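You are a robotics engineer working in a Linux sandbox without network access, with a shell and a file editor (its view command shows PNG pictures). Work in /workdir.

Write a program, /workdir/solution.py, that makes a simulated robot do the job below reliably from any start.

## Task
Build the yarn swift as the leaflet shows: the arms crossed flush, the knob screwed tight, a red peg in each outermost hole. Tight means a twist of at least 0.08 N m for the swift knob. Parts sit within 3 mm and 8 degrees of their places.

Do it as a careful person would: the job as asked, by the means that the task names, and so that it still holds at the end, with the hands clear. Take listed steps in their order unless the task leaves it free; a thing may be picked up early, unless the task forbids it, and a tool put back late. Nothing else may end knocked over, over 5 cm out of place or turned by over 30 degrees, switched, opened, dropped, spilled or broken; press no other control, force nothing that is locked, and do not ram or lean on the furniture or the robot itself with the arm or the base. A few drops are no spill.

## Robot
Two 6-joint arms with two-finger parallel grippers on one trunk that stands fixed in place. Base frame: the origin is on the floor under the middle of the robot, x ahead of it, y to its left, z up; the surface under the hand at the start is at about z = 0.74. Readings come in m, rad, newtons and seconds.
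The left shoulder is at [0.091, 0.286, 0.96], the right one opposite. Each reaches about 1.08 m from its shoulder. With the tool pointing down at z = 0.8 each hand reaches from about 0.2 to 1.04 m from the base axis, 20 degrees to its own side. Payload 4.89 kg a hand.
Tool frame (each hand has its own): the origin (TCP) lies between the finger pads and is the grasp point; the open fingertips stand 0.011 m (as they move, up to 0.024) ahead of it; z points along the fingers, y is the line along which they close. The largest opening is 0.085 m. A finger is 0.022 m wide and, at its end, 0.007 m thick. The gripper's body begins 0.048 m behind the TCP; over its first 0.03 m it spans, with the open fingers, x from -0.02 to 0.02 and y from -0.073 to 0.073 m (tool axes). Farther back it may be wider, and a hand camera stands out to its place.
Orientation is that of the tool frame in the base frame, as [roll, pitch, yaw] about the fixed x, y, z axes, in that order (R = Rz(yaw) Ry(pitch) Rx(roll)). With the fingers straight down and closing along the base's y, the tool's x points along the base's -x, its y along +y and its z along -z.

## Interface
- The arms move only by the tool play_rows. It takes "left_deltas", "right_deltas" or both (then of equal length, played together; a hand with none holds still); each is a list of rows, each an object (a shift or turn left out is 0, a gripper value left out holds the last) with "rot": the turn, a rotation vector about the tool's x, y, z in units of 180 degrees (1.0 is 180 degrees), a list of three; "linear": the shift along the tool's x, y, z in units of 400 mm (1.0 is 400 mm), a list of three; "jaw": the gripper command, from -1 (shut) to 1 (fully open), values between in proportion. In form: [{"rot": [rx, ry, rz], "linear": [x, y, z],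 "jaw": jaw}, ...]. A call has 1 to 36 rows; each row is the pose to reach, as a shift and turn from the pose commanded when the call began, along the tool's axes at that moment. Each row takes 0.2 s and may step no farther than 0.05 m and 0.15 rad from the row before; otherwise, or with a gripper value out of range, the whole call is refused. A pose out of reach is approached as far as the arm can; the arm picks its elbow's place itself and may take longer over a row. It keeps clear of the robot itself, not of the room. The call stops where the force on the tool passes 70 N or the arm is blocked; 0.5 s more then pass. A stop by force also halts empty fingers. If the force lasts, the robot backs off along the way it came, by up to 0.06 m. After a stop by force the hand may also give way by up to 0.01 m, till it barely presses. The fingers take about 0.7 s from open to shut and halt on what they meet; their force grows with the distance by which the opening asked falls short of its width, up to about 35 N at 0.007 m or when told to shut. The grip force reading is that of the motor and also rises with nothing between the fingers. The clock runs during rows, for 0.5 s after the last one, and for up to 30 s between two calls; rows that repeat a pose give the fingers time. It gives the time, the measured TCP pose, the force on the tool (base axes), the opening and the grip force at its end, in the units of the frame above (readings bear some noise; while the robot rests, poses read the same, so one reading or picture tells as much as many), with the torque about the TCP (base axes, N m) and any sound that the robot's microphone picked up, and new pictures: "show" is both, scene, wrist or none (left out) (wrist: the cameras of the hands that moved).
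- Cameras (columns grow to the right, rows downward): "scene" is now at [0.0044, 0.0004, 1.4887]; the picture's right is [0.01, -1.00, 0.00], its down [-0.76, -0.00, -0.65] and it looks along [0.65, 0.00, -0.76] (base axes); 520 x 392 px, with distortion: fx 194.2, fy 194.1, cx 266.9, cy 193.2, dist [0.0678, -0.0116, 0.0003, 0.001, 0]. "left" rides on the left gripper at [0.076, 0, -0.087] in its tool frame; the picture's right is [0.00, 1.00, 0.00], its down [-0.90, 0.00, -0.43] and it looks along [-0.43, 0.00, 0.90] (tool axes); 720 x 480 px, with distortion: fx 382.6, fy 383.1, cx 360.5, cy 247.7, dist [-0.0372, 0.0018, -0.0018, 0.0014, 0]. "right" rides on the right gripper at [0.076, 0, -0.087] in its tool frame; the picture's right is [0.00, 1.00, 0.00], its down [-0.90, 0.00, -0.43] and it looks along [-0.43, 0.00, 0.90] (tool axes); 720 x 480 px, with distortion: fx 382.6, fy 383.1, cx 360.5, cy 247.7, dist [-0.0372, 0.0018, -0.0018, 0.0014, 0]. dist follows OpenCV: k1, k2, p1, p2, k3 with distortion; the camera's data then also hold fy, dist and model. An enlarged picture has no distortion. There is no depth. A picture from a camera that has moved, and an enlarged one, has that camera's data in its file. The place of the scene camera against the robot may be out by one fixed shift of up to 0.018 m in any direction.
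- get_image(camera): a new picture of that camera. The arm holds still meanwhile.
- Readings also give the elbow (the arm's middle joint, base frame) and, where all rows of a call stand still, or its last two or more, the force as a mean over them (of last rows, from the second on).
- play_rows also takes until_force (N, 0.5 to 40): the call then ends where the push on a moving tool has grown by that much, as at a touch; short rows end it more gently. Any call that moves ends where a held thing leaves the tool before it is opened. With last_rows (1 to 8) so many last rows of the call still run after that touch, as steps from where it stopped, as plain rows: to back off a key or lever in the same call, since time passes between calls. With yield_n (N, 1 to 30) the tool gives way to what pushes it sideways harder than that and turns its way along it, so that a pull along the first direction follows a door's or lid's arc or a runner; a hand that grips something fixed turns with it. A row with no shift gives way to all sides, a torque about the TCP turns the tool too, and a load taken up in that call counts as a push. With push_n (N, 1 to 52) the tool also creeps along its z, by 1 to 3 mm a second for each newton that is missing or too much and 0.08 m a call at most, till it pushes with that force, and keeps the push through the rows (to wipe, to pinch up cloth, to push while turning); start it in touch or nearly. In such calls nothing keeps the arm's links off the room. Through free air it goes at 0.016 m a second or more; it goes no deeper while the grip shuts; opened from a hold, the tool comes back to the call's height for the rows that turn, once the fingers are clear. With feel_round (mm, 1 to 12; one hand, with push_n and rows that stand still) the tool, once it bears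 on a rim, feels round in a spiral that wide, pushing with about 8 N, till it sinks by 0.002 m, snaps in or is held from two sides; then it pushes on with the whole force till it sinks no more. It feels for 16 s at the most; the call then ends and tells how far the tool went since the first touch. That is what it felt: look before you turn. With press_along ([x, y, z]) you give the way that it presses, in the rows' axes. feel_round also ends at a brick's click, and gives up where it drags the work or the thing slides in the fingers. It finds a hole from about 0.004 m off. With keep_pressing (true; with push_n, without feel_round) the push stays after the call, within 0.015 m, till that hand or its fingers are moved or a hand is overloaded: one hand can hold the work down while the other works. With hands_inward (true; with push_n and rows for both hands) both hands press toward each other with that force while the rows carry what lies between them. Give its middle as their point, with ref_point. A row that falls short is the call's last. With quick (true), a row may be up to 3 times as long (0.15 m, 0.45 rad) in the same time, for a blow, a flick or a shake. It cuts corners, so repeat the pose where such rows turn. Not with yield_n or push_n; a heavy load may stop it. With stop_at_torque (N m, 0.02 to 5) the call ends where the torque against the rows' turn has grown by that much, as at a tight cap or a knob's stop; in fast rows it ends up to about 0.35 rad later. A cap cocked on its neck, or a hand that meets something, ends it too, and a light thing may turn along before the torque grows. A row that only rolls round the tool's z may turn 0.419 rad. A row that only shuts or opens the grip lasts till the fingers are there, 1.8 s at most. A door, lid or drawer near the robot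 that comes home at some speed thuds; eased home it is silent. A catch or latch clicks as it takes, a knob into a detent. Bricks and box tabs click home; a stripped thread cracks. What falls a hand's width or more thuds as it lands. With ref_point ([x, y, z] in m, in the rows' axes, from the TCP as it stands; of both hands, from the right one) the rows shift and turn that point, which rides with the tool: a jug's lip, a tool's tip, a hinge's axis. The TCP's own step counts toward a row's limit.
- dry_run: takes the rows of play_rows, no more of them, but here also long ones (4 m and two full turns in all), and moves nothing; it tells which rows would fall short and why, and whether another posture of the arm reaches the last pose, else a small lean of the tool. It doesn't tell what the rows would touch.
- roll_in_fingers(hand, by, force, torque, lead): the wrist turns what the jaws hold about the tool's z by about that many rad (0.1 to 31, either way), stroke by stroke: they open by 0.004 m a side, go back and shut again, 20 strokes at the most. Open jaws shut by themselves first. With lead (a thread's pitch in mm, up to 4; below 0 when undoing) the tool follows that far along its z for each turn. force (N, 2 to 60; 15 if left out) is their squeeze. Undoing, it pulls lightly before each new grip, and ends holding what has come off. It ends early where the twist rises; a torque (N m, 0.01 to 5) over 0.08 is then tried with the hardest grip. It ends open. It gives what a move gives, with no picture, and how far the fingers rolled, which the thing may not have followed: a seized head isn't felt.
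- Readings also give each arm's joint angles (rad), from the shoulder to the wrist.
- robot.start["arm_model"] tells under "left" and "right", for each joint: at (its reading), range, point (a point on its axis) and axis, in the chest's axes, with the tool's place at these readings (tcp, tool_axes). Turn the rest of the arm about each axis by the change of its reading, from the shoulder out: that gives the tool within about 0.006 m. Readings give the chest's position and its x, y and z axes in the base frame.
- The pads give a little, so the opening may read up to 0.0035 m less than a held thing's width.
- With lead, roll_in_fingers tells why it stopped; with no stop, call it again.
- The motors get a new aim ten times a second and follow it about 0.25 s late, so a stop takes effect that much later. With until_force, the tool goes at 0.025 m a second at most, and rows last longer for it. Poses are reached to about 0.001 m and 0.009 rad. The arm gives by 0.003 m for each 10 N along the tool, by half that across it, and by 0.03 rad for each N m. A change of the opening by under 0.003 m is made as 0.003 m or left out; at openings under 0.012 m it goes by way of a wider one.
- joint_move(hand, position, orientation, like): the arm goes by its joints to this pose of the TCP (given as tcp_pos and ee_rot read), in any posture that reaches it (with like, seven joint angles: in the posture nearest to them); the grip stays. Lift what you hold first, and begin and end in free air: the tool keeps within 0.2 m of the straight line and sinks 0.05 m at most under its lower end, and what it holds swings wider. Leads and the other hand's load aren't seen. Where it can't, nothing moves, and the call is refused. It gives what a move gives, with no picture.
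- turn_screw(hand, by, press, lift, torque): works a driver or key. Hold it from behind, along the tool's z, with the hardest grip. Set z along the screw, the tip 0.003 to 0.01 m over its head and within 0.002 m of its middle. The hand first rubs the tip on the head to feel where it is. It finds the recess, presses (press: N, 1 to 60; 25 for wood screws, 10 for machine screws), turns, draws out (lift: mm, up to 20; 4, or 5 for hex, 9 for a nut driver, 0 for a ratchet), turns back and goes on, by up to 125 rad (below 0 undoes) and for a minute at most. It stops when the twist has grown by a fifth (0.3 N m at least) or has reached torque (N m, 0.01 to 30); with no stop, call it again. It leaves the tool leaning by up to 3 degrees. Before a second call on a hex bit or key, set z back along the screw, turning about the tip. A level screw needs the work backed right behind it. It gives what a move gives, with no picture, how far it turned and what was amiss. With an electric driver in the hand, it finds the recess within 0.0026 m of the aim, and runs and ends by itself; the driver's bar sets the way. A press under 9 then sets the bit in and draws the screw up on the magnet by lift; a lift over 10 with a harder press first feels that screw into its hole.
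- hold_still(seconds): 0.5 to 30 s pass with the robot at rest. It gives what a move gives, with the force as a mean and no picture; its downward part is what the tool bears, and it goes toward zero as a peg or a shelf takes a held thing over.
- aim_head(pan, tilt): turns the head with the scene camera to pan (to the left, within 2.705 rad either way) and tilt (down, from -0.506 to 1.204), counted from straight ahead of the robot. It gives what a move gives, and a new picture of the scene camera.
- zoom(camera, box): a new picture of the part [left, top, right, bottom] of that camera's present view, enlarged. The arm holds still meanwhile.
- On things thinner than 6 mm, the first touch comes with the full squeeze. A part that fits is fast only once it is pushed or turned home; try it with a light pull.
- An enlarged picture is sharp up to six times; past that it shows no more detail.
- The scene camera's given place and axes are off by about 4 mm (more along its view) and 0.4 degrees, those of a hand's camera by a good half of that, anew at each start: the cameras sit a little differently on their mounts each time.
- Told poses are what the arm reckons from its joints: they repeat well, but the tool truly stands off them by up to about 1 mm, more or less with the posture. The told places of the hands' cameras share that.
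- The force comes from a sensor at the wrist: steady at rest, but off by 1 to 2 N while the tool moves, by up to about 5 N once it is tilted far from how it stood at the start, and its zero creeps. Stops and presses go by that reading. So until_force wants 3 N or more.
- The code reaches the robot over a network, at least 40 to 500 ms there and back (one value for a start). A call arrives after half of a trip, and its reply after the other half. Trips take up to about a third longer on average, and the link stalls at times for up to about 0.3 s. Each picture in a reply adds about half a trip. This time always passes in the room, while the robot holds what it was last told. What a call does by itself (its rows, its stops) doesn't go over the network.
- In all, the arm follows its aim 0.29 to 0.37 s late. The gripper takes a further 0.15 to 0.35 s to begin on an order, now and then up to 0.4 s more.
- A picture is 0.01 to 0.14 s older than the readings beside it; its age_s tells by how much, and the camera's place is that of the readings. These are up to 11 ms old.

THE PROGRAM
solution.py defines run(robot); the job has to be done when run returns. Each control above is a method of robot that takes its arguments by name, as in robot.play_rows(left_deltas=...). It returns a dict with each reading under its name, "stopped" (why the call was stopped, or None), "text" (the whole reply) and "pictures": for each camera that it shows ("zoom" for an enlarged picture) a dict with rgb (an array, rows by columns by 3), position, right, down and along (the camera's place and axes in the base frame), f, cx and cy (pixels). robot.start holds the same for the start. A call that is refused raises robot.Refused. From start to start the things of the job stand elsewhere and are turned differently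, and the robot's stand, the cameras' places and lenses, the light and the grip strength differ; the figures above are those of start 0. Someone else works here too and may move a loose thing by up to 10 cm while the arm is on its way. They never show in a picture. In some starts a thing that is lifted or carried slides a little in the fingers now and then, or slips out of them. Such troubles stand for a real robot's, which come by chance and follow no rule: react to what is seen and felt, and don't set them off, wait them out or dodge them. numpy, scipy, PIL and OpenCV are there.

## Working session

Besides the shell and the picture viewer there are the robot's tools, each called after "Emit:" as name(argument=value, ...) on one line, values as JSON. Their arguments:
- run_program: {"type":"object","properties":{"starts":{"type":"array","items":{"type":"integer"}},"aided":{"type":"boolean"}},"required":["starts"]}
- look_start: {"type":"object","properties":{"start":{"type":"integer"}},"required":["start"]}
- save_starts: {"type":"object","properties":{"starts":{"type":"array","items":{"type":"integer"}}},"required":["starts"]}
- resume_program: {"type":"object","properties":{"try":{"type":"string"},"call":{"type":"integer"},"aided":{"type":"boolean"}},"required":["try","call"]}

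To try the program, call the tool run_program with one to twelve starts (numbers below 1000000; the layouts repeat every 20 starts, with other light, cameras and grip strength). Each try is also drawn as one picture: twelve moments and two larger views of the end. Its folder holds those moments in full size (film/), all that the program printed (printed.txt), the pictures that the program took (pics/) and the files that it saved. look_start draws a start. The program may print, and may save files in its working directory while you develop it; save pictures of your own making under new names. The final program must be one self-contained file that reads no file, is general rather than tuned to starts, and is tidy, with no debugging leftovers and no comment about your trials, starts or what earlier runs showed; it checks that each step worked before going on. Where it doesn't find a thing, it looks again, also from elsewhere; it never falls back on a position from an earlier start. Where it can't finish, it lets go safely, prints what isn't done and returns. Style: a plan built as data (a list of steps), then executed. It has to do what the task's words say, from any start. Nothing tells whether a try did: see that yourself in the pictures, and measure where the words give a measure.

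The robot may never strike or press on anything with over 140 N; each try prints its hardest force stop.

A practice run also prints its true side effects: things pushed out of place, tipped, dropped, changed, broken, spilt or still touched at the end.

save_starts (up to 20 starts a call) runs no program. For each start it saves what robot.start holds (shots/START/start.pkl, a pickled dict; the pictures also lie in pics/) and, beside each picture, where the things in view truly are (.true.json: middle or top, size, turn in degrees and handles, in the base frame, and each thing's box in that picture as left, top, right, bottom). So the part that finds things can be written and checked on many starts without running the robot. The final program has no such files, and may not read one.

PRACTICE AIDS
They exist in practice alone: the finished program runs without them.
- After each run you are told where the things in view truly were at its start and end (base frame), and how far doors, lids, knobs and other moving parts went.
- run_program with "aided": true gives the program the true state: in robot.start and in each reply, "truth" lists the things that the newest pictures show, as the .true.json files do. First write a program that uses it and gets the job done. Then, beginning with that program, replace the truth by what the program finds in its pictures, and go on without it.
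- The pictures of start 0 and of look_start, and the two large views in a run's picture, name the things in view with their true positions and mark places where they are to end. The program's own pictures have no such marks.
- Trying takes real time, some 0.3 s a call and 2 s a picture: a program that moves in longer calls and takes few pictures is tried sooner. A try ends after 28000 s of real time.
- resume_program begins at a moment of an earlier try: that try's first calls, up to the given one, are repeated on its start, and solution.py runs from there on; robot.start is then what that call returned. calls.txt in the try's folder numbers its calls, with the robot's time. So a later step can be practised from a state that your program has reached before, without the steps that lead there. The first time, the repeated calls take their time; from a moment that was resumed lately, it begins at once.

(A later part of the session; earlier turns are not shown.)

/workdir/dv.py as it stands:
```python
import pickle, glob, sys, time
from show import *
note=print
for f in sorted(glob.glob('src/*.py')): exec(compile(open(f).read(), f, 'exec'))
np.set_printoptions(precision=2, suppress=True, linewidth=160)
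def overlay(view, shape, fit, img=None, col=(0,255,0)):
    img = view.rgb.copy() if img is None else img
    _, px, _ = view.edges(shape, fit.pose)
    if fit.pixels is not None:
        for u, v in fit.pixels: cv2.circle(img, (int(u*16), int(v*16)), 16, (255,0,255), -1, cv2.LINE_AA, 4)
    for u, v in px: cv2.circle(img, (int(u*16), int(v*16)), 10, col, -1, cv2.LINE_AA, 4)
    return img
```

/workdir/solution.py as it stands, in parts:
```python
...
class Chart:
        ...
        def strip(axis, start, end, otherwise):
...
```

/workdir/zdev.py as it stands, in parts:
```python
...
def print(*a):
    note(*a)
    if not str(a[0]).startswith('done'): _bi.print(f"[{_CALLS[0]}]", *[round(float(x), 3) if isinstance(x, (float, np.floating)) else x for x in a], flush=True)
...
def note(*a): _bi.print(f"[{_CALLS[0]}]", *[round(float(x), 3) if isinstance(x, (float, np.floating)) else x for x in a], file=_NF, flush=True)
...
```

```bash
cd /workdir; cat src/i_handler.py
```

```text
# ---------------------------------------------------------------- handling parts

@dataclass
class Slide:
    """A way to have slid in the fingers: how far ahead, across and upward, at what tilts, and a fit's play."""
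    ranges: tuple
    tilts: tuple
    play: tuple

    def fit(self, views, thing, tool):
        """The best fit of this kind, and how many edge points it explains."""
        pinch, ahead = tool @ pose((0, 0, 0.015)), unit(np.cross(tool[:3, 1], UP))
        axes = np.column_stack([ahead, tool[:3, 1], np.cross(ahead, tool[:3, 1])])
        tilted = [pinch @ pose(rotation=turn((0, tilt, 0))) @ inverse(pinch) @ thing.pose for tilt in self.tilts]
        found = [search(views, thing.shape, nearby(place, axes, self.ranges, 0.001), 0.001) for place in tilted]
        found.sort(key=lambda fit: -fit.support)
        fits = [refine(views, thing.shape, fit.pose, self.play, axes=axes) for fit in found[:3]]
        counts = [fit.support * sum(len(view.edges(thing.shape, fit.pose)[0]) for view in views) for fit in fits]
        return fits[np.argmax(counts)], max(counts)


SLIDES = [Slide((0, 0, 0), (0.0,), (0.0007, 0.0005, 0.0005, 0.005, 0.01, 0.003)),
          Slide((0, 0, 0.01), (0.0,), (0.0007, 0.0005, 0.003, 0.005, 0.01, 0.003)),
          Slide((0.008, 0, 0.008), np.arange(-0.3, 0.31, 0.03), (0.003, 0.001, 0.003, 0.01, 0.05, 0.01))]


class Handler(Finder):
    """Picks parts up, and turns those that have fallen the right way up again."""

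    def pick(self, hand, thing, grasps, margin=0.002):
        """The cost of the best of these grasps for the hand, and that grasp."""
        if not grasps:
            return np.inf, None
        beneath = [thing] + [t for t in self.bench.things.values() if t.is_on(thing)]
        cost, index = self.bench.best(hand, [g.tool for g in grasps], [10 * (1 + g.tool[2, 2]) + g.toil for g in grasps],
                                      grasps[0].width + 0.014, ignore=beneath, way=0.075, margin=margin)
        return cost, grasps[index]

    def take(self, hand, thing, grasp):
        """Closes the fingers on the thing, after a last close look at it."""
        opening, shape = grasp.width + 0.014, DISC if thing.name == "foot" else thing.shape
        held = inverse(grasp.tool) @ thing.pose
        self.travel(hand, backed(grasp.tool, 0.07), width=opening, floor=OVER_ALL - 0.005)
        roofs = [box for arm in self.bench.arms() if not arm.is_on(thing) for box in arm.screens(-0.001)]
        view = hand.look(apply(thing.pose, shape.height / 2 * UP), thing.close_up, roofs)
        turnable = isinstance(shape, Slat) or abs(thing.pose[2, 2]) < 0.9
        fit = measure(view, shape, thing.pose, (0.003, 0.003, 0, 0, 0, 0.02 * turnable), 0.012)
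        note("   close look", thing.name, fit.support, (fit.pose - thing.pose)[:3, 3] * 1000)
        if fit.support < 0.45:
            raise self.slighted(thing, "has moved")
        thing.pose = fit.pose
        tool = thing.pose @ inverse(held)
        hand.settle(backed(tool, 0.06), (0, 0, 0.08))
        touched = hand.feel(tool[:3, 3] - hand.pose[:3, 3], 5.0, 0.004)
        if touched and np.linalg.norm(tool[:3, 3] - hand.pose[:3, 3]) > 0.0025:
            hand.draw_back(0.06)
            raise self.slighted(thing, "is in the fingers' way")
        hand.set_jaws(0.0)
        if abs(hand.width - grasp.width) > 0.003:
            hand.set_jaws(opening)
            hand.draw_back(0.07)
            raise self.slighted(thing, "is not between the fingers")
        self.hold(hand, thing)

    @staticmethod
    def hold(hand, thing):
        """Notes that the hand has the thing; closing has brought it to the middle between the fingers."""
        thing.ride(hand)
        thing.local[1, 3] -= apply(thing.local, thing.grip.height * UP)[1]
        hand.load = thing

    @staticmethod
    def slighted(thing, how):
        """The trouble when a grasp fails; from the second time on the thing counts as lost."""
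        thing.slights += 1
        return thing.missed(how) if thing.strayed or thing.slights > 1 else Trouble(f"the {thing.name} {how}")

    def lift(self, hand):
        """Lifts the load; from under an arm of the swift it is first drawn out sideways."""
        bench, thing = self.bench, hand.load
        if bench.roofed(thing.points()):
            hand.rise(0.008)
            cloud, load = bench.cloud([thing]), load_of(hand)
            shifts = [far * heading(way) for far, way in product((0.03, 0.06, 0.1, 0.16, 0.3), np.arange(0, 6.2, 0.52))]
            shift = min((s for s in shifts if not bench.roofed(thing.points() + s)), key=lambda s: np.linalg.norm(s) + sum(
                bench.strain(hand, shifted(hand.pose, share * s), hand.width, cloud, load, wanted=0.01)
                for share in np.linspace(0.125, 1, 8)))
            note("   draw out", shift)
            hand.feel(shift, 5.0, 0.005)
        hand.rise(0.015 if thing.name == "foot" else 0.03)
        if hand.pose[2, 2] > -0.9:
            hand.draw_back(0.05)

    @staticmethod
    def let_go(hand, back=0.07):
        width = max(hand.width, hand.release().grip.width)
        hand.set_jaws(width + 0.014)
        hand.draw_back(back)

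    def fetch(self, thing, goal):
        """Gets the thing into a hand so that it can be built in at goal, and tells which hand."""
        for _ in range(5):
            if isinstance(thing.carrier, Hand):
                if thing.usable:
                    return thing.carrier
                self.put_down(thing.carrier)
            self.find(self.hand_for(thing.pose, goal), thing)
            hand, grasps = self.hand_for(thing.pose, goal), list(thing.grasps())
            cost, grasp = self.pick(hand, thing, [g for g in grasps if g.usable])
            thing.usable = cost < FORBIDDEN
            if not thing.usable:
                hand, grasp = self.pick_anyhow(thing, grasps)
            note("   grasp", thing.name, hand.side, thing.usable, cost, grasp.tool[:3, 2], grasp.toil)
            self.take(hand, thing, grasp)
            self.lift(hand)
        raise Trouble(f"the {thing.name} cannot be got the right way up")

    def pick_anyhow(self, thing, grasps):
        """A hand and a grasp for a part that lies badly; the arms are spun away from it before a tight one is tried."""
        for margin in (0.002, -0.001, -0.003):
            picks = {hand: self.pick(hand, thing, grasps, margin) for hand in self.hands.values()}
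            hand = min(picks, key=lambda hand: picks[hand][0])
            note("   anyhow", margin, [p[0] for p in picks.values()])
            if picks[hand][0] < FORBIDDEN:
                return hand, picks[hand][1]
            angle = self.bench.arms() and self.bench.clearing_spin(thing, self.hand_for(self.bench["block"].pose))
            if angle and abs(angle) > 0.1:
                self.spin_arms(angle)
                raise thing.missed("lay too near the swift's arms")
        raise thing.missed("lies where no hand can grip it")

    def spin_arms(self, angle):
        """Takes one of the swift's arms between the fingers and turns it round the spindle."""
        bench, foot = self.bench, self.bench["foot"].pose
        hand, opening = self.hand_for(foot), Slat.width + 0.02
        tools = [arm.pose @ downward((x, 0, 0.005 + finger_reach(Slat.width)), yaw)
                 for arm, x, yaw in product(bench.arms(), (-0.09, 0.09), (0, np.pi))]
        ends = [bench.strain(hand, spin_about(foot, angle) @ tool, opening, bench.cloud(bench.assembly())) for tool in tools]
        tool = self.choose(hand, tools, ends, "spin the arms", width=opening, ignore=bench.arms(), way=0.05)
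        note("   spin", angle, tool[:3, 3])
        self.travel(hand, backed(tool, 0.05), opening)
        if not hand.feel_down(tool[2, 3], 3.0, 0.003):
            hand.set_jaws(Slat.width + 0.004)
            hand.play([spin_about(foot, angle * k / 30) @ tool for k in (*range(1, 31), 30)], until_force=5.0)
            lower = bench["lower arm"]
            lower.pose = spin_about(foot, wrap(yaw_of(hand.pose) - yaw_of(tool))) @ lower.pose
            hand.set_jaws(opening)
        hand.draw_back(0.07)
        self.find_swift(hand)

    def righting(self, hand):
        """The tool's attitude (at yaw 0) in which the load is as upright as it can be put down."""
        thing = hand.load
        across, up = thing.local[:3, 1], thing.local[:3, 2]
        if isinstance(thing.shape, Slat) and abs(up[1]) > 0.7:
            standing = downward((0, 0, 0), 0.0, np.arctan(-across[0] / across[2]))
            return pose(rotation=turn((0.73 * np.sign(up[1]), 0, 0))) @ standing
        lean = np.arctan2(up[0], -up[2])
        tilts = [lean - np.sign(lean) * k * np.pi / 2 for k in range(thing.shape is PEG, 3)]
        return downward((0, 0, 0), 0.0, next((t for t in tilts if abs(t) < STEEPEST + 0.1), STEEPEST))

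    def put_down(self, hand):
        """Puts the load down on a free spot, turned as far toward upright as this grip allows."""
        thing, bench = hand.load, self.bench
        if isinstance(thing.shape, Slat) and 0.6 < thing.local[2, 2] < 0.85:
            hand = self.hand_over(hand)
        attitude = self.righting(hand)
        below = np.vstack([apply(thing.local, thing.cloud)] + [box.points() for box in fingers(hand.width)])
        z = TABLE - apply(attitude, below)[:, 2].min()
        tools = [upright(x, y, z, yaw) @ attitude for x, y, yaw in product(
            np.arange(0.36, 0.77, 0.04), np.arange(-0.44, 0.41, 0.04), np.radians(np.arange(0, 360, 30)))]
        places = np.array(tools) @ thing.local
        biases = (bench.crowding(thing, places) + 0.5 * np.abs(places[:, 0, 2])
                  + np.linalg.norm(places[:, :2, 3] - thing.pose[:2, 3], axis=1)
                  + 1.5 * np.linalg.norm(places[:, :2, 3] - bench["foot"].pose[:2, 3], axis=1))
        tool = self.choose(hand, tools, biases, f"put the {thing.name} down", width=hand.width + 0.014,
                           ignore=[thing], way=0.075)
        note("   put down", thing.name, tool[:3, 3], tool[:3, 2], (tool @ thing.local)[:3, 2])
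        self.travel(hand, shifted(tool, 0.02 * UP))
        hand.feel_down(z - 0.004, 4.0, 0.002)
        self.let_go(hand)
        thing.missed("was put down")

    def hand_over(self, giver):
        """Turns an arm over: it hangs between the hands, and the other takes it from its other face."""
        thing, taker = giver.load, self.other(giver)
        self.travel(giver, downward((0.45, 0.0, 1.12), -giver.outward * np.pi / 2, -np.pi / 4))
        self.check_grip(giver, [giver.look()])
        in_part = inverse(thing.local)
        mirrored = pose((-2 * apply(in_part, (0, 0, 0.018))[0], 0, Slat.height), turn((np.pi, 0, 0)))
        tool = thing.pose @ mirrored @ in_part
        taker.move(backed(tool, 0.08), Slat.width + 0.02)
        if not taker.feel(tool[:3, 3] - taker.pose[:3, 3], 6.0, 0.005):
            taker.set_jaws(0.0)
        if abs(taker.width - Slat.width) > 0.003:
            taker.set_jaws(Slat.width + 0.02)
            taker.draw_back(0.08)
            raise Trouble(f"the {taker.side} hand missed the {thing.name}")
        self.hold(taker, giver.release())
        giver.set_jaws(Slat.width + 0.02)
        giver.draw_back(0.1)
        return taker

    @staticmethod
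    def check_grip(hand, views):
        """Measures how the load sits in the fingers now, since it may have slid."""
        thing, best, most = hand.load, None, -1.0
        for slide in SLIDES:
            fit, count = slide.fit(views, thing, hand.pose)
            l = inverse(hand.pose) @ fit.pose; note("   in hand", thing.name, round(fit.support, 2), (l[:3, 3] - thing.local[:3, 3]) * 1000, thing.local[:3, :3] @ turn_between(thing.local, l) * 1000)
            if best is None or (count > 1.1 * most and fit.support > best.support + 0.03):
                best, most = fit, count
        if np.linalg.norm((best.pose - thing.pose)[:3, 3]) > 0.0022: print("   SLID", thing.name, best.support, hand.pose[:3, :3].T @ (best.pose - thing.pose)[:3, 3] * 1000, turn_between(thing.pose, best.pose))
        thing.pose = best.pose
        if best.support < 0.5:
            thing.usable = False
            raise Trouble(f"the {thing.name} sits askew in the fingers")
```

```bash
cd /workdir; cat src/j_builder.py src/k_plan.py; cat zsab.py st.py t29.py
```

```text
# ---------------------------------------------------------------- building the swift

class Builder(Handler):
    """The steps of the job."""

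    def __init__(self, robot):
        super().__init__(robot)
        self.cross_yaw = 0.0

    def make_room(self):
        """Chooses how the arms are to cross, and moves the foot if they have too little room."""
        bench, foot = self.bench, self.bench["foot"]
        if foot.lost:
            self.find_swift(self.hand_for(foot.pose))
        here = foot.pose[:2, 3]
        sites = np.vstack([here, list(product(np.arange(0.4, 0.8, 0.015), np.arange(-0.2, 0.35, 0.015)))])
        yaws = np.radians(np.arange(0, 180, 7.5))
        costs, crowding = bench.site_costs(sites, yaws, self.hand_for(bench["block"].pose))
        reach = np.max([np.linalg.norm(sites - hand.shoulder[:2], axis=1) for hand in self.hands.values()], axis=0)
        effort = 0.4 + crowding + 2 * np.linalg.norm(sites - here, axis=1) + shortfall(-reach, -0.68, -0.9)
        effort[0] = FORBIDDEN * isinstance(foot.carrier, Hand)
        site, yaw = np.unravel_index(np.argmin(costs + effort[:, None]), costs.shape)
        self.cross_yaw = yaws[yaw]
        note("   site", here, sites[site], np.degrees(yaws[yaw]), costs[site, yaw], costs[0].min())
        if site:
            goal = upright(*sites[site], TABLE, yaw_of(foot.pose))
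            hand = self.fetch(foot, goal)
            tool = goal @ inverse(foot.local)
            self.travel(hand, shifted(tool, 0.015 * UP), floor=TABLE + 0.015)
            hand.feel_down(tool[2, 3] - 0.008, 3.0, 0.002)
            self.let_go(hand, 0.08)
            self.find_swift(hand)
            if apart(foot.pose, goal) > 0.015:
                raise Trouble("the foot is not where it was put")

    def found_at(self, thing, seat, within=0.003, tilt=0.1):
        """Looks for the thing if it is lost, and tells whether it has come to rest in its seat."""
        if self.bench["foot"].lost or thing.lost:
            self.find_swift(thing.carrier if isinstance(thing.carrier, Hand) else self.hand_for(seat()))
        if not thing.lost:
            return False
        self.locate(thing)
        return np.linalg.norm((thing.pose - seat())[:3, 3]) < within and thing.pose[2, 2] > np.cos(tilt)

    def carry(self, hand, seats, aside, above, crosswise=np.zeros(3)):
        """Takes the load to a place beside and above the best of the seats, and tells which one that is.

        The camera measures best across its view, so it is to look at right angles to crosswise if it can.
        """
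        thing, bench = hand.load, self.bench
        tools = [seat @ inverse(thing.local) for seat in seats]
        hovers = [shifted(tool, aside * tool[:3, 1] + above * UP) for tool in tools]
        cloud, load = bench.cloud([thing]), load_of(hand)
        biases = [0.03 * abs(wrap(yaw_of(hover) - yaw_of(hand.pose))) + (hover[:3, 0] @ crosswise) ** 2
                  + bench.strain(hand, hover, hand.width, cloud, load, wanted=0.01) for hover in hovers]
        flat = [t for t in bench.assembly() if t.name != "knob" and t.shape is not PEG]
        cost, index = bench.best(hand, tools, biases, thing.grip.width + 0.014, flat + [thing], load, 0.05)
        thing.usable = False  # if this grip does not get it there, it is put down and gripped anew
        if cost > FORBIDDEN:
            raise Trouble(f"the {hand.side} hand has no room to put the {thing.name} on")
        self.travel(hand, hovers[index])
        thing.usable = True
        return seats[index]

    @staticmethod
    def confirm(hand, thing, seat, within=0.003):
        """Checks in a close picture that a part which was let go sits in its seat."""
        shape = thing.shape
        view = hand.look(apply(seat, shape.height / 2 * UP), thing.close_up)
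        place = search([view], shape, nearby(seat, np.eye(3), (0.002, 0.002, 0.008), 0.001), 0.001).pose
        fit = refine([view], shape, place, (0.0007, 0.0007, 0.005, 0.01, 0.01, 0.03 * isinstance(shape, Slat)), seat)
        note("   confirm", thing.name, fit.support, (fit.pose - seat)[:3, 3] * 1000)
        thing.pose = seat
        if fit.support < 0.5 or abs(fit.pose[2, 3] - seat[2, 3]) > within:
            raise thing.missed("does not sit in its place")

    @staticmethod
    def aim(hand, tool):
        """Brings the load exactly over its place; after two misses there, a little to one side or another."""
        thing = hand.load
        aside = 0.001 * (thing.misses > 1) * heading(2.1 * thing.misses)
        hand.settle(shifted(tool, aside), thing.local[:3, 3])

    def on_spindle(self, height, yaw=0.0):
        return upright(*self.bench["foot"].pose[:2, 3], TABLE + height, yaw)

    def lower_over_spindle(self, hand, height):
        """Lowers the load over the spindle until it rests at height over the table; gives its seat."""
        thing, foot, lower = hand.load, self.bench["foot"], self.bench["lower arm"]
        slat, entry = isinstance(thing.shape, Slat), FOOT.height - height
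        if slat:
            yaws = (yaw_of(lower.pose) + np.pi / 2 if lower.built else self.cross_yaw) + np.array([0, np.pi])
        else:
            yaws = np.radians(np.arange(0, 360, 20))
        aside, above = (0.03, entry + 0.018) if slat else (0.0, entry + 0.035)
        yaw = yaw_of(self.carry(hand, [self.on_spindle(height, yaw) for yaw in yaws], aside, above))
        view = hand.look((thing.pose[:3, 3] + self.on_spindle(FOOT.height)[:3, 3]) / 2, thing.close_up)
        self.check_grip(hand, [hand.look(), view])
        if thing.name == "knob" and (abs(thing.local[0, 3]) > 0.002 or abs(thing.local[0, 2]) > 0.06):
            thing.usable = False
            raise Trouble("the knob has slid off the wrist's axis")
        view.screens += thing.screens(0.001 if slat else -0.001)
        fit = measure(view, THREAD, foot.pose, (0.003, 0.003, 0, 0, 0, 0), 0.006)
        note("   thread", fit.support, (fit.pose - foot.pose)[:3, 3] * 1000)
        if fit.support < 0.5:
            raise foot.missed("is not where it was")
        foot.follow(fit.pose)
        if slat and lower.built:
            self.find_cross(view, 0.3)
            yaw += wrap(yaw_of(lower.pose) + np.pi / 2 - yaw, np.pi)
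        seat = self.on_spindle(height, yaw)
        tool = seat @ inverse(thing.local)
        self.aim(hand, shifted(tool, (entry + 0.004) * UP))
        z = tool[2, 3]
        tips = min(box.at(tool).points()[:, 2].min() for box in fingers(hand.width))
        home = z + 0.0025 + max(seat[2, 3] - tips, 0.0)
        stages = [(entry - 0.014, 0.001), (0.004, 0.002)] if entry > 0.02 else []
        firmly = 4.0 if slat else 8.0
        for level, step in stages + [(-0.004, 0.001)]:
            if hand.feel_down(z + level, 4.0, step):
                if abs(hand.width - thing.grip.width) > 0.004:
                    self.let_go(hand)
                    raise thing.missed("tipped in the fingers")
                if hand.pose[2, 3] < home or hand.feel_down(z + level, firmly, step):
                    break
        note("   down", (hand.pose[:3, 3] - tool[:3, 3]) * 1000, (home - z) * 1000, hand.reads("force"))
        if hand.pose[2, 3] > home:
            hand.move(shifted(tool, (entry + 0.02) * UP), pace=0.01)
            raise thing.jammed("did not slide home")
        return seat

    def thread_on(self, name, height):
        """Puts a part on the spindle, with its underside at height over the table."""
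        bench = self.bench
        thing = bench[name]
        if not self.found_at(thing, lambda: self.on_spindle(height)):
            hand = self.fetch(thing, bench["foot"].pose)
            seat = self.lower_over_spindle(hand, height)
            self.let_go(hand)
            self.confirm(hand, thing, seat)
        thing.ride(bench["lower arm" if name == "upper arm" else "foot"], self.on_spindle(height, yaw_of(thing.pose)))
        thing.built = True

    def screw_on(self, start, end):
        """Sets the knob on the thread at the height start, runs it down to end and twists it tight."""
        knob, foot = self.bench["knob"], self.bench["foot"]
        if self.found_at(knob, lambda: self.on_spindle((start + end) / 2), 0.008, tilt=0.3):
            hand = self.hand_for(knob.pose)
            self.take_knob_off(hand)
        else:
            hand = self.fetch(knob, foot.pose)
        self.lower_over_spindle(hand, start)
        hand.release()
        self.roll_knob(hand, 12, lead=1.25, torque=0.05)
        seat = self.on_spindle(end)
        tool = downward(seat[:3, 3] + 0.038 * UP, hand.posture(hand.pose).bearing + 0.6)
        hand.move(backed(tool, 0.05), knob.grip.width + 0.014, pace=0.015)
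        self.confirm(hand, knob, seat)
        hand.feel_down(tool[2, 3], 5.0, 0.004)
        hand.set_jaws(0.0)
        tight = self.twist(hand, 0.22)
        hand.set_jaws(knob.grip.width + 0.016)
        hand.draw_back(0.07)
        if not tight:
            raise knob.missed("did not get tight")
        self.find_swift(hand)
        knob.ride(foot, self.on_spindle(end))
        knob.built = True

    @staticmethod
    def twist(hand, torque):
        """Turns the hand step by step, pressing the foot onto the table, and tells whether torque was reached."""
        at_rest = hand.reads("wrist_torque")[2]
        for _ in range(60):
            hand.play([hand.pose @ upright(0, 0, 0, 0.02)] * 4, push_n=20, keep_pressing=True)
            note("   twist", at_rest, hand.reads("wrist_torque")[2])
            if hand.reads("wrist_torque")[2] - at_rest > torque:
                return True
        return False

    def roll_knob(self, hand, by, **options):
        """Rolls the knob in the fingers until that stops of itself; the hand keeps over the spindle."""
        for _ in range(6):
            reply = self.link.call("roll_in_fingers", hand=hand.side, by=by, force=20, **options)
            note("   roll", reply["stopped"], reply.get("fingers rolled"), (hand.pose[:3, 3] - self.on_spindle(0)[:3, 3]) * 1000, hand.width)
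            hand.move(at_height(downward(self.on_spindle(0)[:3, 3], yaw_of(hand.pose)), hand.pose[2, 3]))
            if reply["stopped"]:
                break

    def take_knob_off(self, hand):
        """Unscrews a knob that has not gone down as it should, and lifts it off the spindle."""
        knob = self.bench["knob"]
        knob.pose = self.on_spindle(knob.pose[2, 3] - TABLE)
        cost, grasp = self.pick(hand, knob, [grasp for grasp in knob.grasps() if grasp.usable])
        if cost > FORBIDDEN:
            raise knob.missed("cannot be gripped on the spindle")
        self.take(hand, knob, grasp)
        self.roll_knob(hand, -12, lead=-1.25)
        if abs(hand.width - grasp.width) > 0.003 or hand.feel(0.03 * UP, 3.0, 0.002):
            self.let_go(hand)
            raise knob.missed("does not come off")
        knob.usable = True

    def set_peg(self, name, side):
        """Puts a peg into the outermost hole at one end of an arm."""
        bench, arm = self.bench, self.bench[name]
        hole = pose((side * Slat.holes[-1], 0, Slat.height - TENON))
        peg = min((peg for peg in bench.pegs if not peg.built),
                  key=lambda peg: (peg.carrier is bench["block"] and not peg.lost, apart(peg.pose, bench["foot"].pose)))
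        if not self.found_at(peg, lambda: arm.pose @ hole):
            hand = self.fetch(peg, arm.pose @ hole)
            seat = self.lower_into_hole(hand, arm, hole)
            self.let_go(hand)
            self.confirm(hand, peg, seat, 0.006)
        peg.ride(arm)
        peg.built = True

    def lower_into_hole(self, hand, arm, hole):
        """Lowers the peg that the hand holds into a hole of the arm; gives its seat."""
        peg, foot = hand.load, self.bench["foot"]
        spins = [upright(0, 0, 0, yaw) for yaw in np.radians(np.arange(0, 360, 20))]
        seat = self.carry(hand, [arm.pose @ hole @ spin for spin in spins], 0.0, TENON + 0.025, arm.pose[:3, 0])
        whole, view = hand.look(), hand.look(apply(seat, 0.028 * UP), 0.05)
        self.check_grip(hand, [whole, view])
        view.screens += peg.screens()
        end = arm.shape.part(lambda x: x * np.sign(hole[0, 3]) > 0.07)
        fit = measure(view, end, arm.pose, (0.003, 0.003, 0.002, 0.005, 0.005, 0.01), 0.012)
        note("   hole", fit.support, ((fit.pose - arm.pose) @ hole)[:3, 3] * 1000)
        if fit.support < 0.6:
            raise foot.missed("is not where it was")
        seat = upright(*(fit.pose @ hole)[:3, 3], yaw_of(seat))
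        tool = seat @ inverse(peg.local)
        # Pressed at an arm's end, the swift tips that way, which carries the hole outward.
        outward = 0.0003 * np.sign(hole[0, 3]) * fit.pose[:3, 0]
        self.aim(hand, shifted(tool, (TENON + 0.004) * UP + outward))
        hand.feel_down(tool[2, 3] + TENON - 0.006, 3.0, 0.001)
        view = hand.look(apply(seat, TENON * UP), 0.05, peg.screens())
        pressed = search([view], end, nearby(fit.pose, np.eye(3), (0.002, 0.002, 0.007), 0.001), 0.001).pose
        pressed = refine([view], end, pressed, (0.001, 0.001, 0.004, 0.01, 0.01, 0.01), fit.pose).pose
        note("   entry", ((pressed - fit.pose) @ hole)[:3, 3] * 1000, hand.reads("force"))
        if ((fit.pose - pressed) @ hole)[2, 3] > 0.003:
            hand.rise(0.03)
            raise peg.jammed("missed its hole")
        hand.feel_down(tool[2, 3] - 0.0015, 3.0, 0.001)
        note("   home", (hand.pose[2, 3] - tool[2, 3]) * 1000, hand.reads("force"))
        return seat

    def withdraw(self):
        """Puts down whatever is still held, at the worst right where it is, and takes the hands clear."""
        for hand in self.hands.values():
            if hand.load:
                with suppress(Trouble):
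                    self.put_down(hand)
            if hand.load:
                hand.feel_down(TABLE, 3.0, 0.004)
                self.let_go(hand)
        for hand in self.hands.values():
            self.park(hand)


# ---------------------------------------------------------------- the plan

PLAN = [
    ("find the parts", Builder.survey, ()),
    ("calibrate the left camera", Builder.calibrate, ("left",)),
    ("calibrate the right camera", Builder.calibrate, ("right",)),
    ("stand the foot where the arms have room", Builder.make_room, ()),
    ("put the washer on the spindle", Builder.thread_on, ("washer", 0.070)),
    ("put on the arm with its notch up", Builder.thread_on, ("lower arm", 0.074)),
    ("cross it with the arm with its notch down", Builder.thread_on, ("upper arm", 0.074)),
    ("put on the collar", Builder.thread_on, ("collar", 0.090)),
    ("screw the knob tight", Builder.screw_on, (0.110, 0.103)),
    ("set the first peg", Builder.set_peg, ("lower arm", 1)),
    ("set the second peg", Builder.set_peg, ("lower arm", -1)),
    ("set the third peg", Builder.set_peg, ("upper arm", 1)),
    ("set the fourth peg", Builder.set_peg, ("upper arm", -1)),
    ("take the hands clear", Builder.withdraw, ()),
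]
ATTEMPTS = 8


def attempt(builder, title, action, arguments):
    """Tries a step until it has worked, and tells whether it has."""
    for _ in range(ATTEMPTS):
        try:
            action(builder, *arguments)
        except (Trouble, ValueError) as trouble:
            print(f"{title}: {trouble}")
        else:
            print("done:", title)
            return True
    return False


def run(robot):
    builder = Builder(robot)
    for index, step in enumerate(PLAN):
        if not attempt(builder, *step):
            attempt(builder, *PLAN[-1])
            print("not done:", "; ".join(title for title, _, _ in PLAN[index:-1] or PLAN[-1:]))
            return

# ---- dev only: drops parts on purpose. _SAB: name -> (share of the way, roll about tool x, pitch about tool y) choices
_travel0, _right0, _rng, _done = Mover.travel, Handler.righting, None, set()
def _travel(self, hand, goal, width=None, floor=OVER_ALL):
    global _rng
    if _rng is None: _rng = np.random.default_rng(int(abs(self.link.robot.start['left_tcp_pos'][0]) * 1e4) + int(self.link.robot.start['pictures']['scene']['rgb'].sum() % 1000))
    t = hand.load
    if t and t.name in _SAB and t.name not in _done:
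        _done.add(t.name)
        share, roll, pitch = [_rng.uniform(*r) for r in _SAB[t.name]]
        roll *= _rng.choice([-1, 1])
        self.park(self.other(hand))
        stops = self.bench.route(hand, goal, floor)
        hand.move(stops[0])
        poses = hand.path(hand.pose, stops[min(1, len(stops) - 1)])
        p = poses[int(share * (len(poses) - 1))]
        hand.move(p)
        hand.move(shifted(p, 0.04 * min(1, abs(roll) + abs(pitch)) * UP) @ pose(rotation=turn((roll, pitch, 0))))
        print('   SABOTAGE', t.name, round(share, 2), round(roll, 2), round(pitch, 2), t.middle)
        side = hand.side + '_deltas'
        self.link.call('play_rows', **{side: [dict(jaw=1.0)] * 4})
        hand.play([hand.pose] * 3, 0.0)
    return _travel0(self, hand, goal, width, floor)
Mover.travel = _travel
def _right(self, hand):
    a = _right0(self, hand)
    if _FLIP and hand.load.name in _FLIP and abs(hand.load.local[1, 2]) > 0.7:
        _FLIP.remove(hand.load.name); print('   SABOTAGE wrong roll')
        return pose(rotation=turn((-1.46 * np.sign(hand.load.local[1, 2]), 0, 0))) @ a
    return a
Handler.righting = _right
_lower0 = Builder.lower_over_spindle
def _lower(self, hand, height):
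    seat = _lower0(self, hand, height)
    if hand.load.name == 'knob' and 'cock' in _FLIP:
        _FLIP.remove('cock'); print('   SABOTAGE cock')
        tip = seat
        hand.move(tip @ pose(rotation=turn((0.0, 0.16, 0))) @ inverse(tip) @ hand.pose)
    return seat
Builder.lower_over_spindle = _lower
_roll0 = Builder.roll_knob
def _roll(self, hand, by, **o):
    if 'short' in _FLIP and by > 0:
        _FLIP.remove('short'); print('   SABOTAGE short roll')
        return self.link.call("roll_in_fingers", hand=hand.side, by=12, force=20, **o)
    return _roll0(self, hand, by, **o)
Builder.roll_knob = _roll
from lg import *
_z=open('zdev.py').read(); exec(_z[_z.index('def _restore'):_z.index('def attempt(')])
def state(run,call):
    S=pickle.load(open(glob.glob(f'runs/{run}*/states.pkl')[0],'rb'))
    if call not in S: sys.exit(f'states at {list(S)}')
    return _restore(pickle.loads(S[call]))
from st import *
for run,call in (('030_start65',248),('030_start66',218)):
    j=state(run,call); hand=j.hands['right']; thing=hand.load; bench=j.bench
    att=j.righting(hand); print(thing.name,'local up',thing.local[:3,2],'tool z',att[:3,2],'x',att[:3,0])
    below=np.vstack([apply(thing.local,thing.cloud)]+[b.points() for b in fingers(hand.width)])
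    z=TABLE-apply(att,below)[:,2].min()
    for yaw in range(0,360,60):
        T=upright(.5,-.3,z,np.radians(yaw))@att; p=hand.posture(T)
        low=min(b.at(T).points()[:,2].min() for b in GRIPPER)-TABLE
        print(yaw,'low body %.3f'%low,'low wrist %.3f'%(p.joints[:,2].min()-.05-TABLE),'twist %.2f spare %.2f'%(p.twist,p.spare),'%.1f'%bench.strain(hand,T,hand.width+.014,bench.cloud([thing])))
```

```bash
cd /workdir; cat > fin.py <<'EOF'
import glob, re, ast
out=[]
for f in sorted(glob.glob('src/*.py')):
    for l in open(f):
        s=l.strip()
        if s.startswith('note(') or s.startswith('print("   ') or '; note(' in s or ': print("   ' in s: continue
        out.append(l)
src=''.join(out).rstrip()+'\n'
ast.parse(src)
open('solution.py','w').write(src)
print(len(out),'lines; long:',[i+1 for i,l in enumerate(out) if len(l)>121])
EOF
cat > mk.sh <<'EOF'
#!/bin/sh
cd /workdir
if [ "$1" = final ]; then python fin.py; exit; fi
cat src/*.py zdev.py > solution.py
python -c "import ast;ast.parse(open('solution.py').read())" && wc -l solution.py
EOF
./mk.sh final; python -m pyflakes solution.py 2>&1 | head; grep -n "note(" solution.py; grep -n "print(" solution.py
```

```text
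1907 lines; long: [1125, 1163, 1233, 1300, 1439, 1488, 1538]
python3.13: No module named pyflakes
1239:    def take_note(self, chart, near, wanted=None):
1264:            offsets = self.take_note(chart, thing.pose, thing)
1361:                self.take_note(bench.chart([view], guess, [t for t in bench.assembly() if t.built]), guess)
1894:            print(f"{title}: {trouble}")
1896:            print("done:", title)
1906:            print("not done:", "; ".join(title for title, _, _ in PLAN[index:-1] or PLAN[-1:]))
```

Emit:
run_program(starts=[105,106,109])

```text
start 105: the program ran to its end; ended at 703 s after 301 calls; force stops 0; side effects: none; picture: runs/031_start105/film.png
truly, at the start (base frame, m): 
truly, at the end (base frame, m): swift foot middle [0.507, 0.01, 0.797], turned 4.0 degrees; swift arm middle [0.507, 0.01, 0.822], turned -49.0 degrees; swift arm middle [0.507, 0.01, 0.822], turned -139.0 degrees; red swift peg middle [0.379, -0.101, 0.865], turned -80.0 degrees; red swift peg middle [0.636, 0.122, 0.865], turned -81.0 degrees; red swift peg middle [0.619, -0.118, 0.865], turned 10.0 degrees; red swift peg middle [0.396, 0.138, 0.866], turned 10.0 degrees; brass collar middle [0.507, 0.011, 0.836], turned -1.0 degrees; swift knob middle [0.507, 0.01, 0.86], turned -171.0 degrees
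done: find the parts
done: calibrate the left camera
done: calibrate the right camera
done: stand the foot where the arms have room
done: put the washer on the spindle
done: put on the arm with its notch up
done: cross it with the arm with its notch down
done: put on the collar
screw the knob tight: the knob has moved
done: screw the knob tight
done: set the first peg
done: set the second peg
done: set the third peg
done: set the fourth peg
done: take the hands clear

start 106: the program ran to its end; ended at 326 s after 179 calls; force stops 0; side effects: none; picture: runs/031_start106/film.png
truly, at the start (base frame, m): 
truly, at the end (base frame, m): 
done: find the parts
done: calibrate the left camera
done: calibrate the right camera
done: stand the foot where the arms have room
done: put the washer on the spindle
put on the arm with its notch up: the foot is not where it was
put on the arm with its notch up: the foot is not to be seen
put on the arm with its notch up: the foot is not to be seen
put on the arm with its notch up: the foot is not to be seen
put on the arm with its notch up: the foot is not to be seen
put on the arm with its notch up: the foot is not to be seen
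put on the arm with its notch up: the foot is not to be seen
put on the arm with its notch up: the foot is not to be seen
done: take the hands clear
not done: put on the arm with its notch up; cross it with the arm with its notch down; put on the collar; screw the knob tight; set the first peg; set the second peg; set the third peg; set the fourth peg

start 109: the program ran to its end; ended at 833 s after 340 calls; force stops 0; side effects: none; picture: runs/031_start109/film.png
truly, at the start (base frame, m): 
truly, at the end (base frame, m): swift foot middle [0.535, 0.027, 0.797], turned -18.0 degrees; white glide washer middle [0.535, 0.027, 0.812], turned -70.0 degrees; swift arm middle [0.536, 0.026, 0.822], turned 178.0 degrees; swift arm middle [0.536, 0.027, 0.822], turned 88.0 degrees; red swift peg middle [0.542, 0.196, 0.865], turned -153.0 degrees; red swift peg middle [0.53, -0.143, 0.865], turned -174.0 degrees; red swift peg middle [0.366, 0.032, 0.866], turned -122.0 degrees; red swift peg middle [0.706, 0.02, 0.865], turned -122.0 degrees; brass collar middle [0.536, 0.027, 0.836], turned 40.0 degrees; swift knob middle [0.535, 0.027, 0.86], turned 62.0 degrees
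done: find the parts
done: calibrate the left camera
done: calibrate the right camera
done: stand the foot where the arms have room
done: put the washer on the spindle
put on the arm with its notch up: the lower arm slipped out of the fingers
put on the arm with its notch up: the lower arm slipped out of the fingers
done: put on the arm with its notch up
done: cross it with the arm with its notch down
done: put on the collar
done: screw the knob tight
done: set the first peg
set the second peg: the second peg missed its hole
done: set the second peg
done: set the third peg
done: set the fourth peg
done: take the hands clear
```

View /workdir/runs/031_start106/film.png

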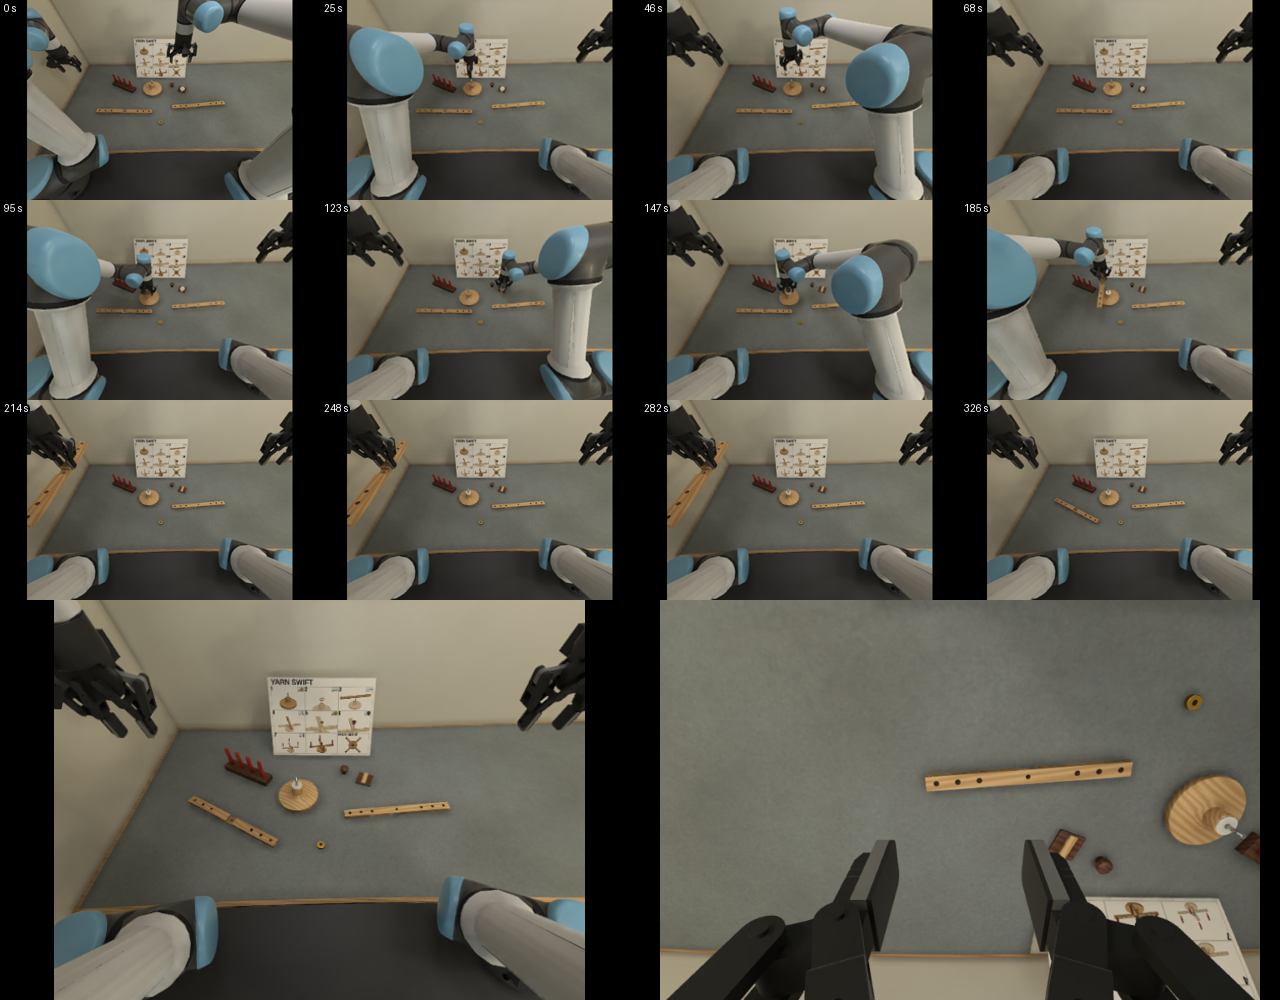

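```bash
cd /workdir; ls runs/031_start106 runs/031_start106/pics | head -120 | tr '\n' ' '; echo; sed -n 1,200p runs/031_start106/calls.txt | cut -c1-70 | tail -75
```

```text
runs/031_start106: calls.txt film film.png pics printed.txt solution.py  runs/031_start106/pics: 000_left.json 000_left.png 000_right.json 000_right.png 000_scene.json 000_scene.png 004_scene.json 004_scene.png 005_zoom.json 005_zoom.png 006_zoom.json 006_zoom.png 007_zoom.json 007_zoom.png 008_zoom.json 008_zoom.png 009_zoom.json 009_zoom.png 011_zoom.json 011_zoom.png 013_left.json 013_left.png 016_zoom.json 016_zoom.png 017_zoom.json 017_zoom.png 019_zoom.json 019_zoom.png 021_zoom.json 021_zoom.png 023_zoom.json 023_zoom.png 024_zoom.json 024_zoom.png 029_right.json 029_right.png 033_zoom.json 033_zoom.png 034_zoom.json 034_zoom.png 036_zoom.json 036_zoom.png 038_zoom.json 038_zoom.png 040_zoom.json 040_zoom.png 041_zoom.json 041_zoom.png 046_left.json 046_left.png 049_zoom.json 049_zoom.png 066_left.json 066_left.png 070_right.json 070_right.png 073_zoom.json 073_zoom.png 083_zoom.json 083_zoom.png 084_right.json 084_right.png 093_zoom.json 093_zoom.png 097_left.json 097_left.png 101_zoom.json 101_zoom.png 113_zoom.json 113_zoom.png 114_left.json 114_left.png 116_left.json 116_left.png 118_left.json 118_left.png 121_scene.json 121_scene.png 122_zoom.json 122_zoom.png 123_zoom.json 123_zoom.png 124_zoom.json 124_zoom.png 125_zoom.json 125_zoom.png 127_left.json 127_left.png 129_left.json 129_left.png 132_left.json 132_left.png 134_scene.json 134_scene.png 135_zoom.json 135_zoom.png 136_zoom.json 136_zoom.png 137_zoom.json 137_zoom.png 138_zoom.json 138_zoom.png 140_left.json 140_left.png 142_left.json 142_left.png 145_left.json 145_left.png 147_scene.json 147_scene.png 148_zoom.json 
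105 214.1 s play_rows
106 214.4 s get_image
107 214.7 s zoom
108 215.1 s zoom
109 215.4 s zoom
110 215.8 s zoom
111 221.6 s play_rows
112 221.8 s get_image
113 223.9 s play_rows
114 224.2 s get_image
115 226.8 s play_rows
116 227.1 s get_image
117 231.0 s play_rows
118 231.2 s get_image
119 231.6 s zoom
120 231.9 s zoom
121 232.3 s zoom
122 232.7 s zoom
123 238.4 s play_rows
124 238.6 s get_image
125 240.7 s play_rows
126 240.9 s get_image
127 243.6 s play_rows
128 243.8 s get_image
129 247.7 s play_rows
130 248.0 s get_image
131 248.3 s zoom
132 248.7 s zoom
133 249.1 s zoom
134 249.4 s zoom
135 255.2 s play_rows
136 255.4 s get_image
137 257.5 s play_rows
138 257.7 s get_image
139 260.4 s play_rows
140 260.6 s get_image
141 264.5 s play_rows
142 264.7 s get_image
143 265.1 s zoom
144 265.5 s zoom
145 265.8 s zoom
146 266.2 s zoom
147 271.9 s play_rows
148 272.2 s get_image
149 274.2 s play_rows
150 274.5 s get_image
151 277.1 s play_rows
152 277.4 s get_image
153 281.3 s play_rows
154 281.5 s get_image
155 281.9 s zoom
156 282.2 s zoom
157 282.6 s zoom
158 283.0 s zoom
159 289.0 s play_rows
160 289.2 s get_image
161 291.3 s play_rows
162 291.5 s get_image
163 294.2 s play_rows
164 294.4 s get_image
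165 298.3 s play_rows
166 298.6 s get_image
167 298.9 s zoom
168 299.3 s zoom
169 299.6 s zoom
170 300.0 s zoom
171 305.8 s play_rows
172 306.0 s get_image
173 311.4 s play_rows
174 313.8 s play_rows
175 317.1 s play_rows
176 319.0 s play_rows
177 321.2 s play_rows
178 322.7 s play_rows
179 326.2 s play_rows
```

```bash
cd /workdir; python - <<'EOF'
import cv2, numpy as np
d='runs/031_start106/pics/'
ims=[cv2.resize(cv2.imread(d+n+'.png'),(630,420)) for n in ['113_zoom','114_left','116_left','118_left','127_left','093_zoom']]
cv2.imwrite('pics/a.png',np.vstack([np.hstack(ims[k:k+2]) for k in (0,2,4)]))
EOF
```

```text
(no output)
```

View /workdir/pics/a.png

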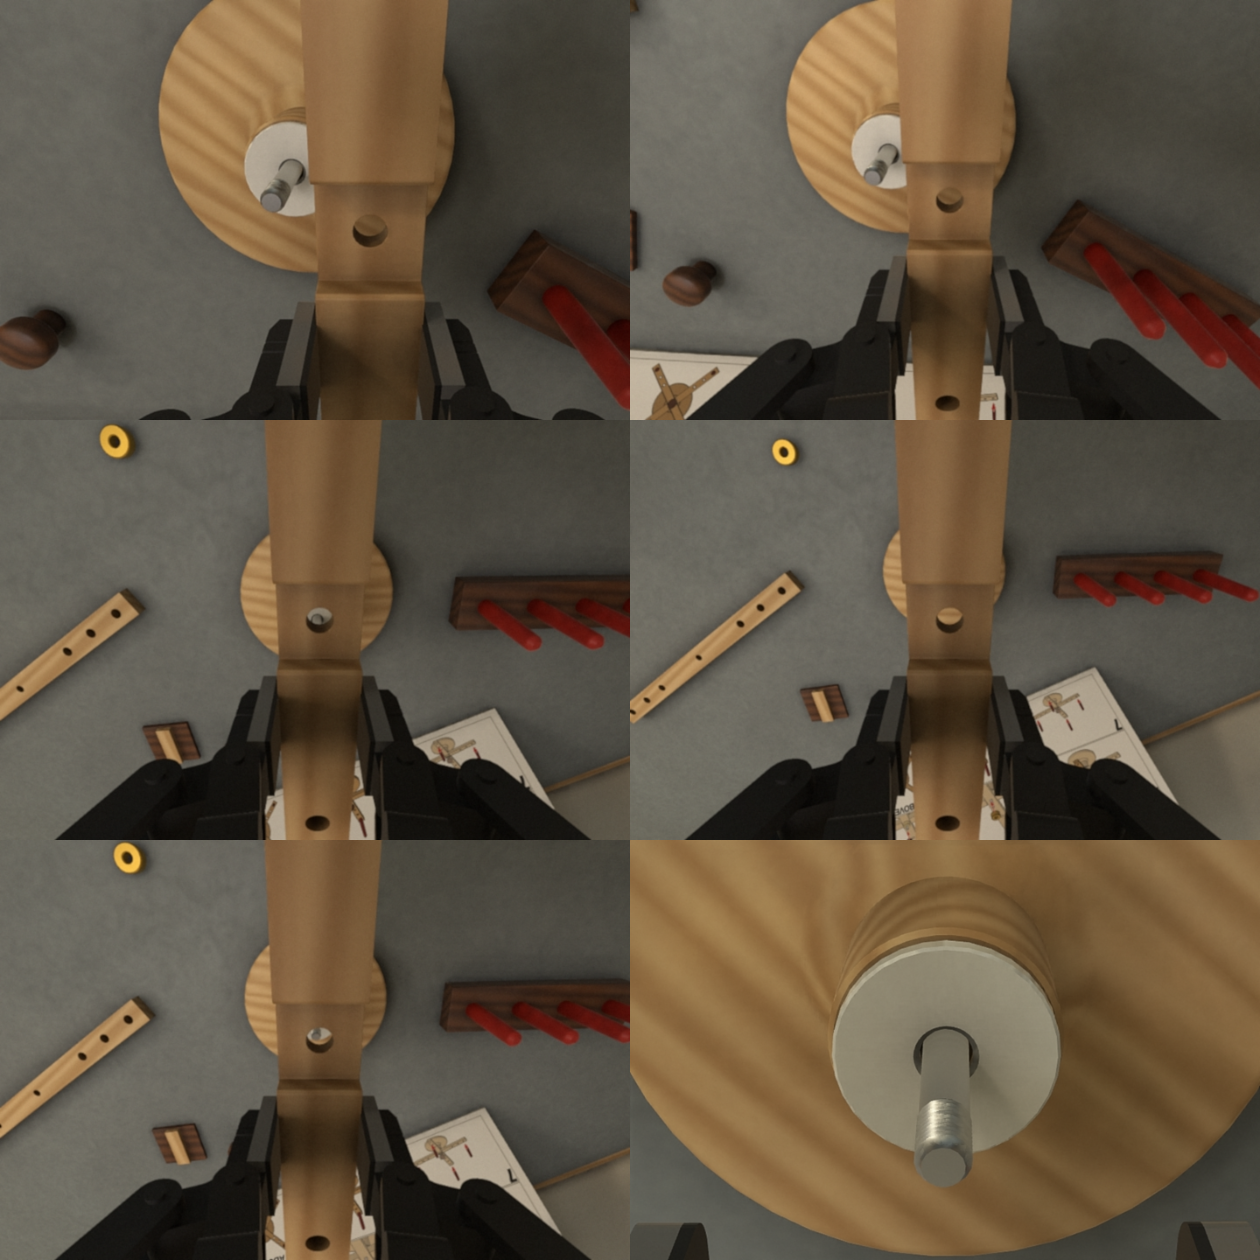

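```bash
cd /workdir; ./mk.sh; echo 'PLAN = PLAN[:6] + PLAN[-1:]; ATTEMPTS = 1' >> solution.py; cat lg.py
```

```text
2000 solution.py
# usage: lg.py RUN [first last | -c call,call..] : contact sheet of fits
from dv import *
def load(run):
    L=pickle.load(open(glob.glob(f'runs/{run}*/log.pkl')[0],'rb'))
    for r in L: r['pic']['rgb']=cv2.imdecode(r['pic']['rgb'],1)
    return L
def draw(r,gain=1.3):
    img=np.clip(r['pic']['rgb']*gain,0,255).astype('u1')
    for f in r['fits']:
        if f['found'] is not None:
            for u,v in f['found']: cv2.circle(img,(int(u*16),int(v*16)),18,(255,0,255),-1,cv2.LINE_AA,4)
        for u,v in f['model']: cv2.circle(img,(int(u*16),int(v*16)),11,(0,255,0),-1,cv2.LINE_AA,4)
    return img
if __name__=='__main__':
    L=load(sys.argv[1])
    if len(sys.argv)==2:
        print(' '.join(f"{r['call']}:"+','.join(f"{f['name']}{f['support']:.2f}" for f in r['fits']) for r in L if r['fits']))
    else:
        if sys.argv[2]=='-c': S=[r for r in L if str(r['call']) in sys.argv[3].split(',')]
        else: S=[r for r in L if int(sys.argv[2])<=r['call']<=int(sys.argv[3])]
        n=len(S); cols=2 if n<=4 else 3 if n<=9 else 4
        sheet([draw(r) for r in S],'pics/a.png',cols=min(cols,n),sc={2:1,3:.8,4:.6}[cols],labels=[f"{r['call']} "+' '.join(f"{f['name']}{f['support']:.2f}" for f in r['fits']) for r in S])
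```

Emit:
run_program(starts=[106], aided=true)

```text
start 106: the program ran to its end; ended at 208 s after 95 calls; force stops 0; side effects: none; picture: runs/032_start106/film.png
truly, at the start (base frame, m): 
truly, at the end (base frame, m): 
[95] t 208.3 cpu 16.65
```

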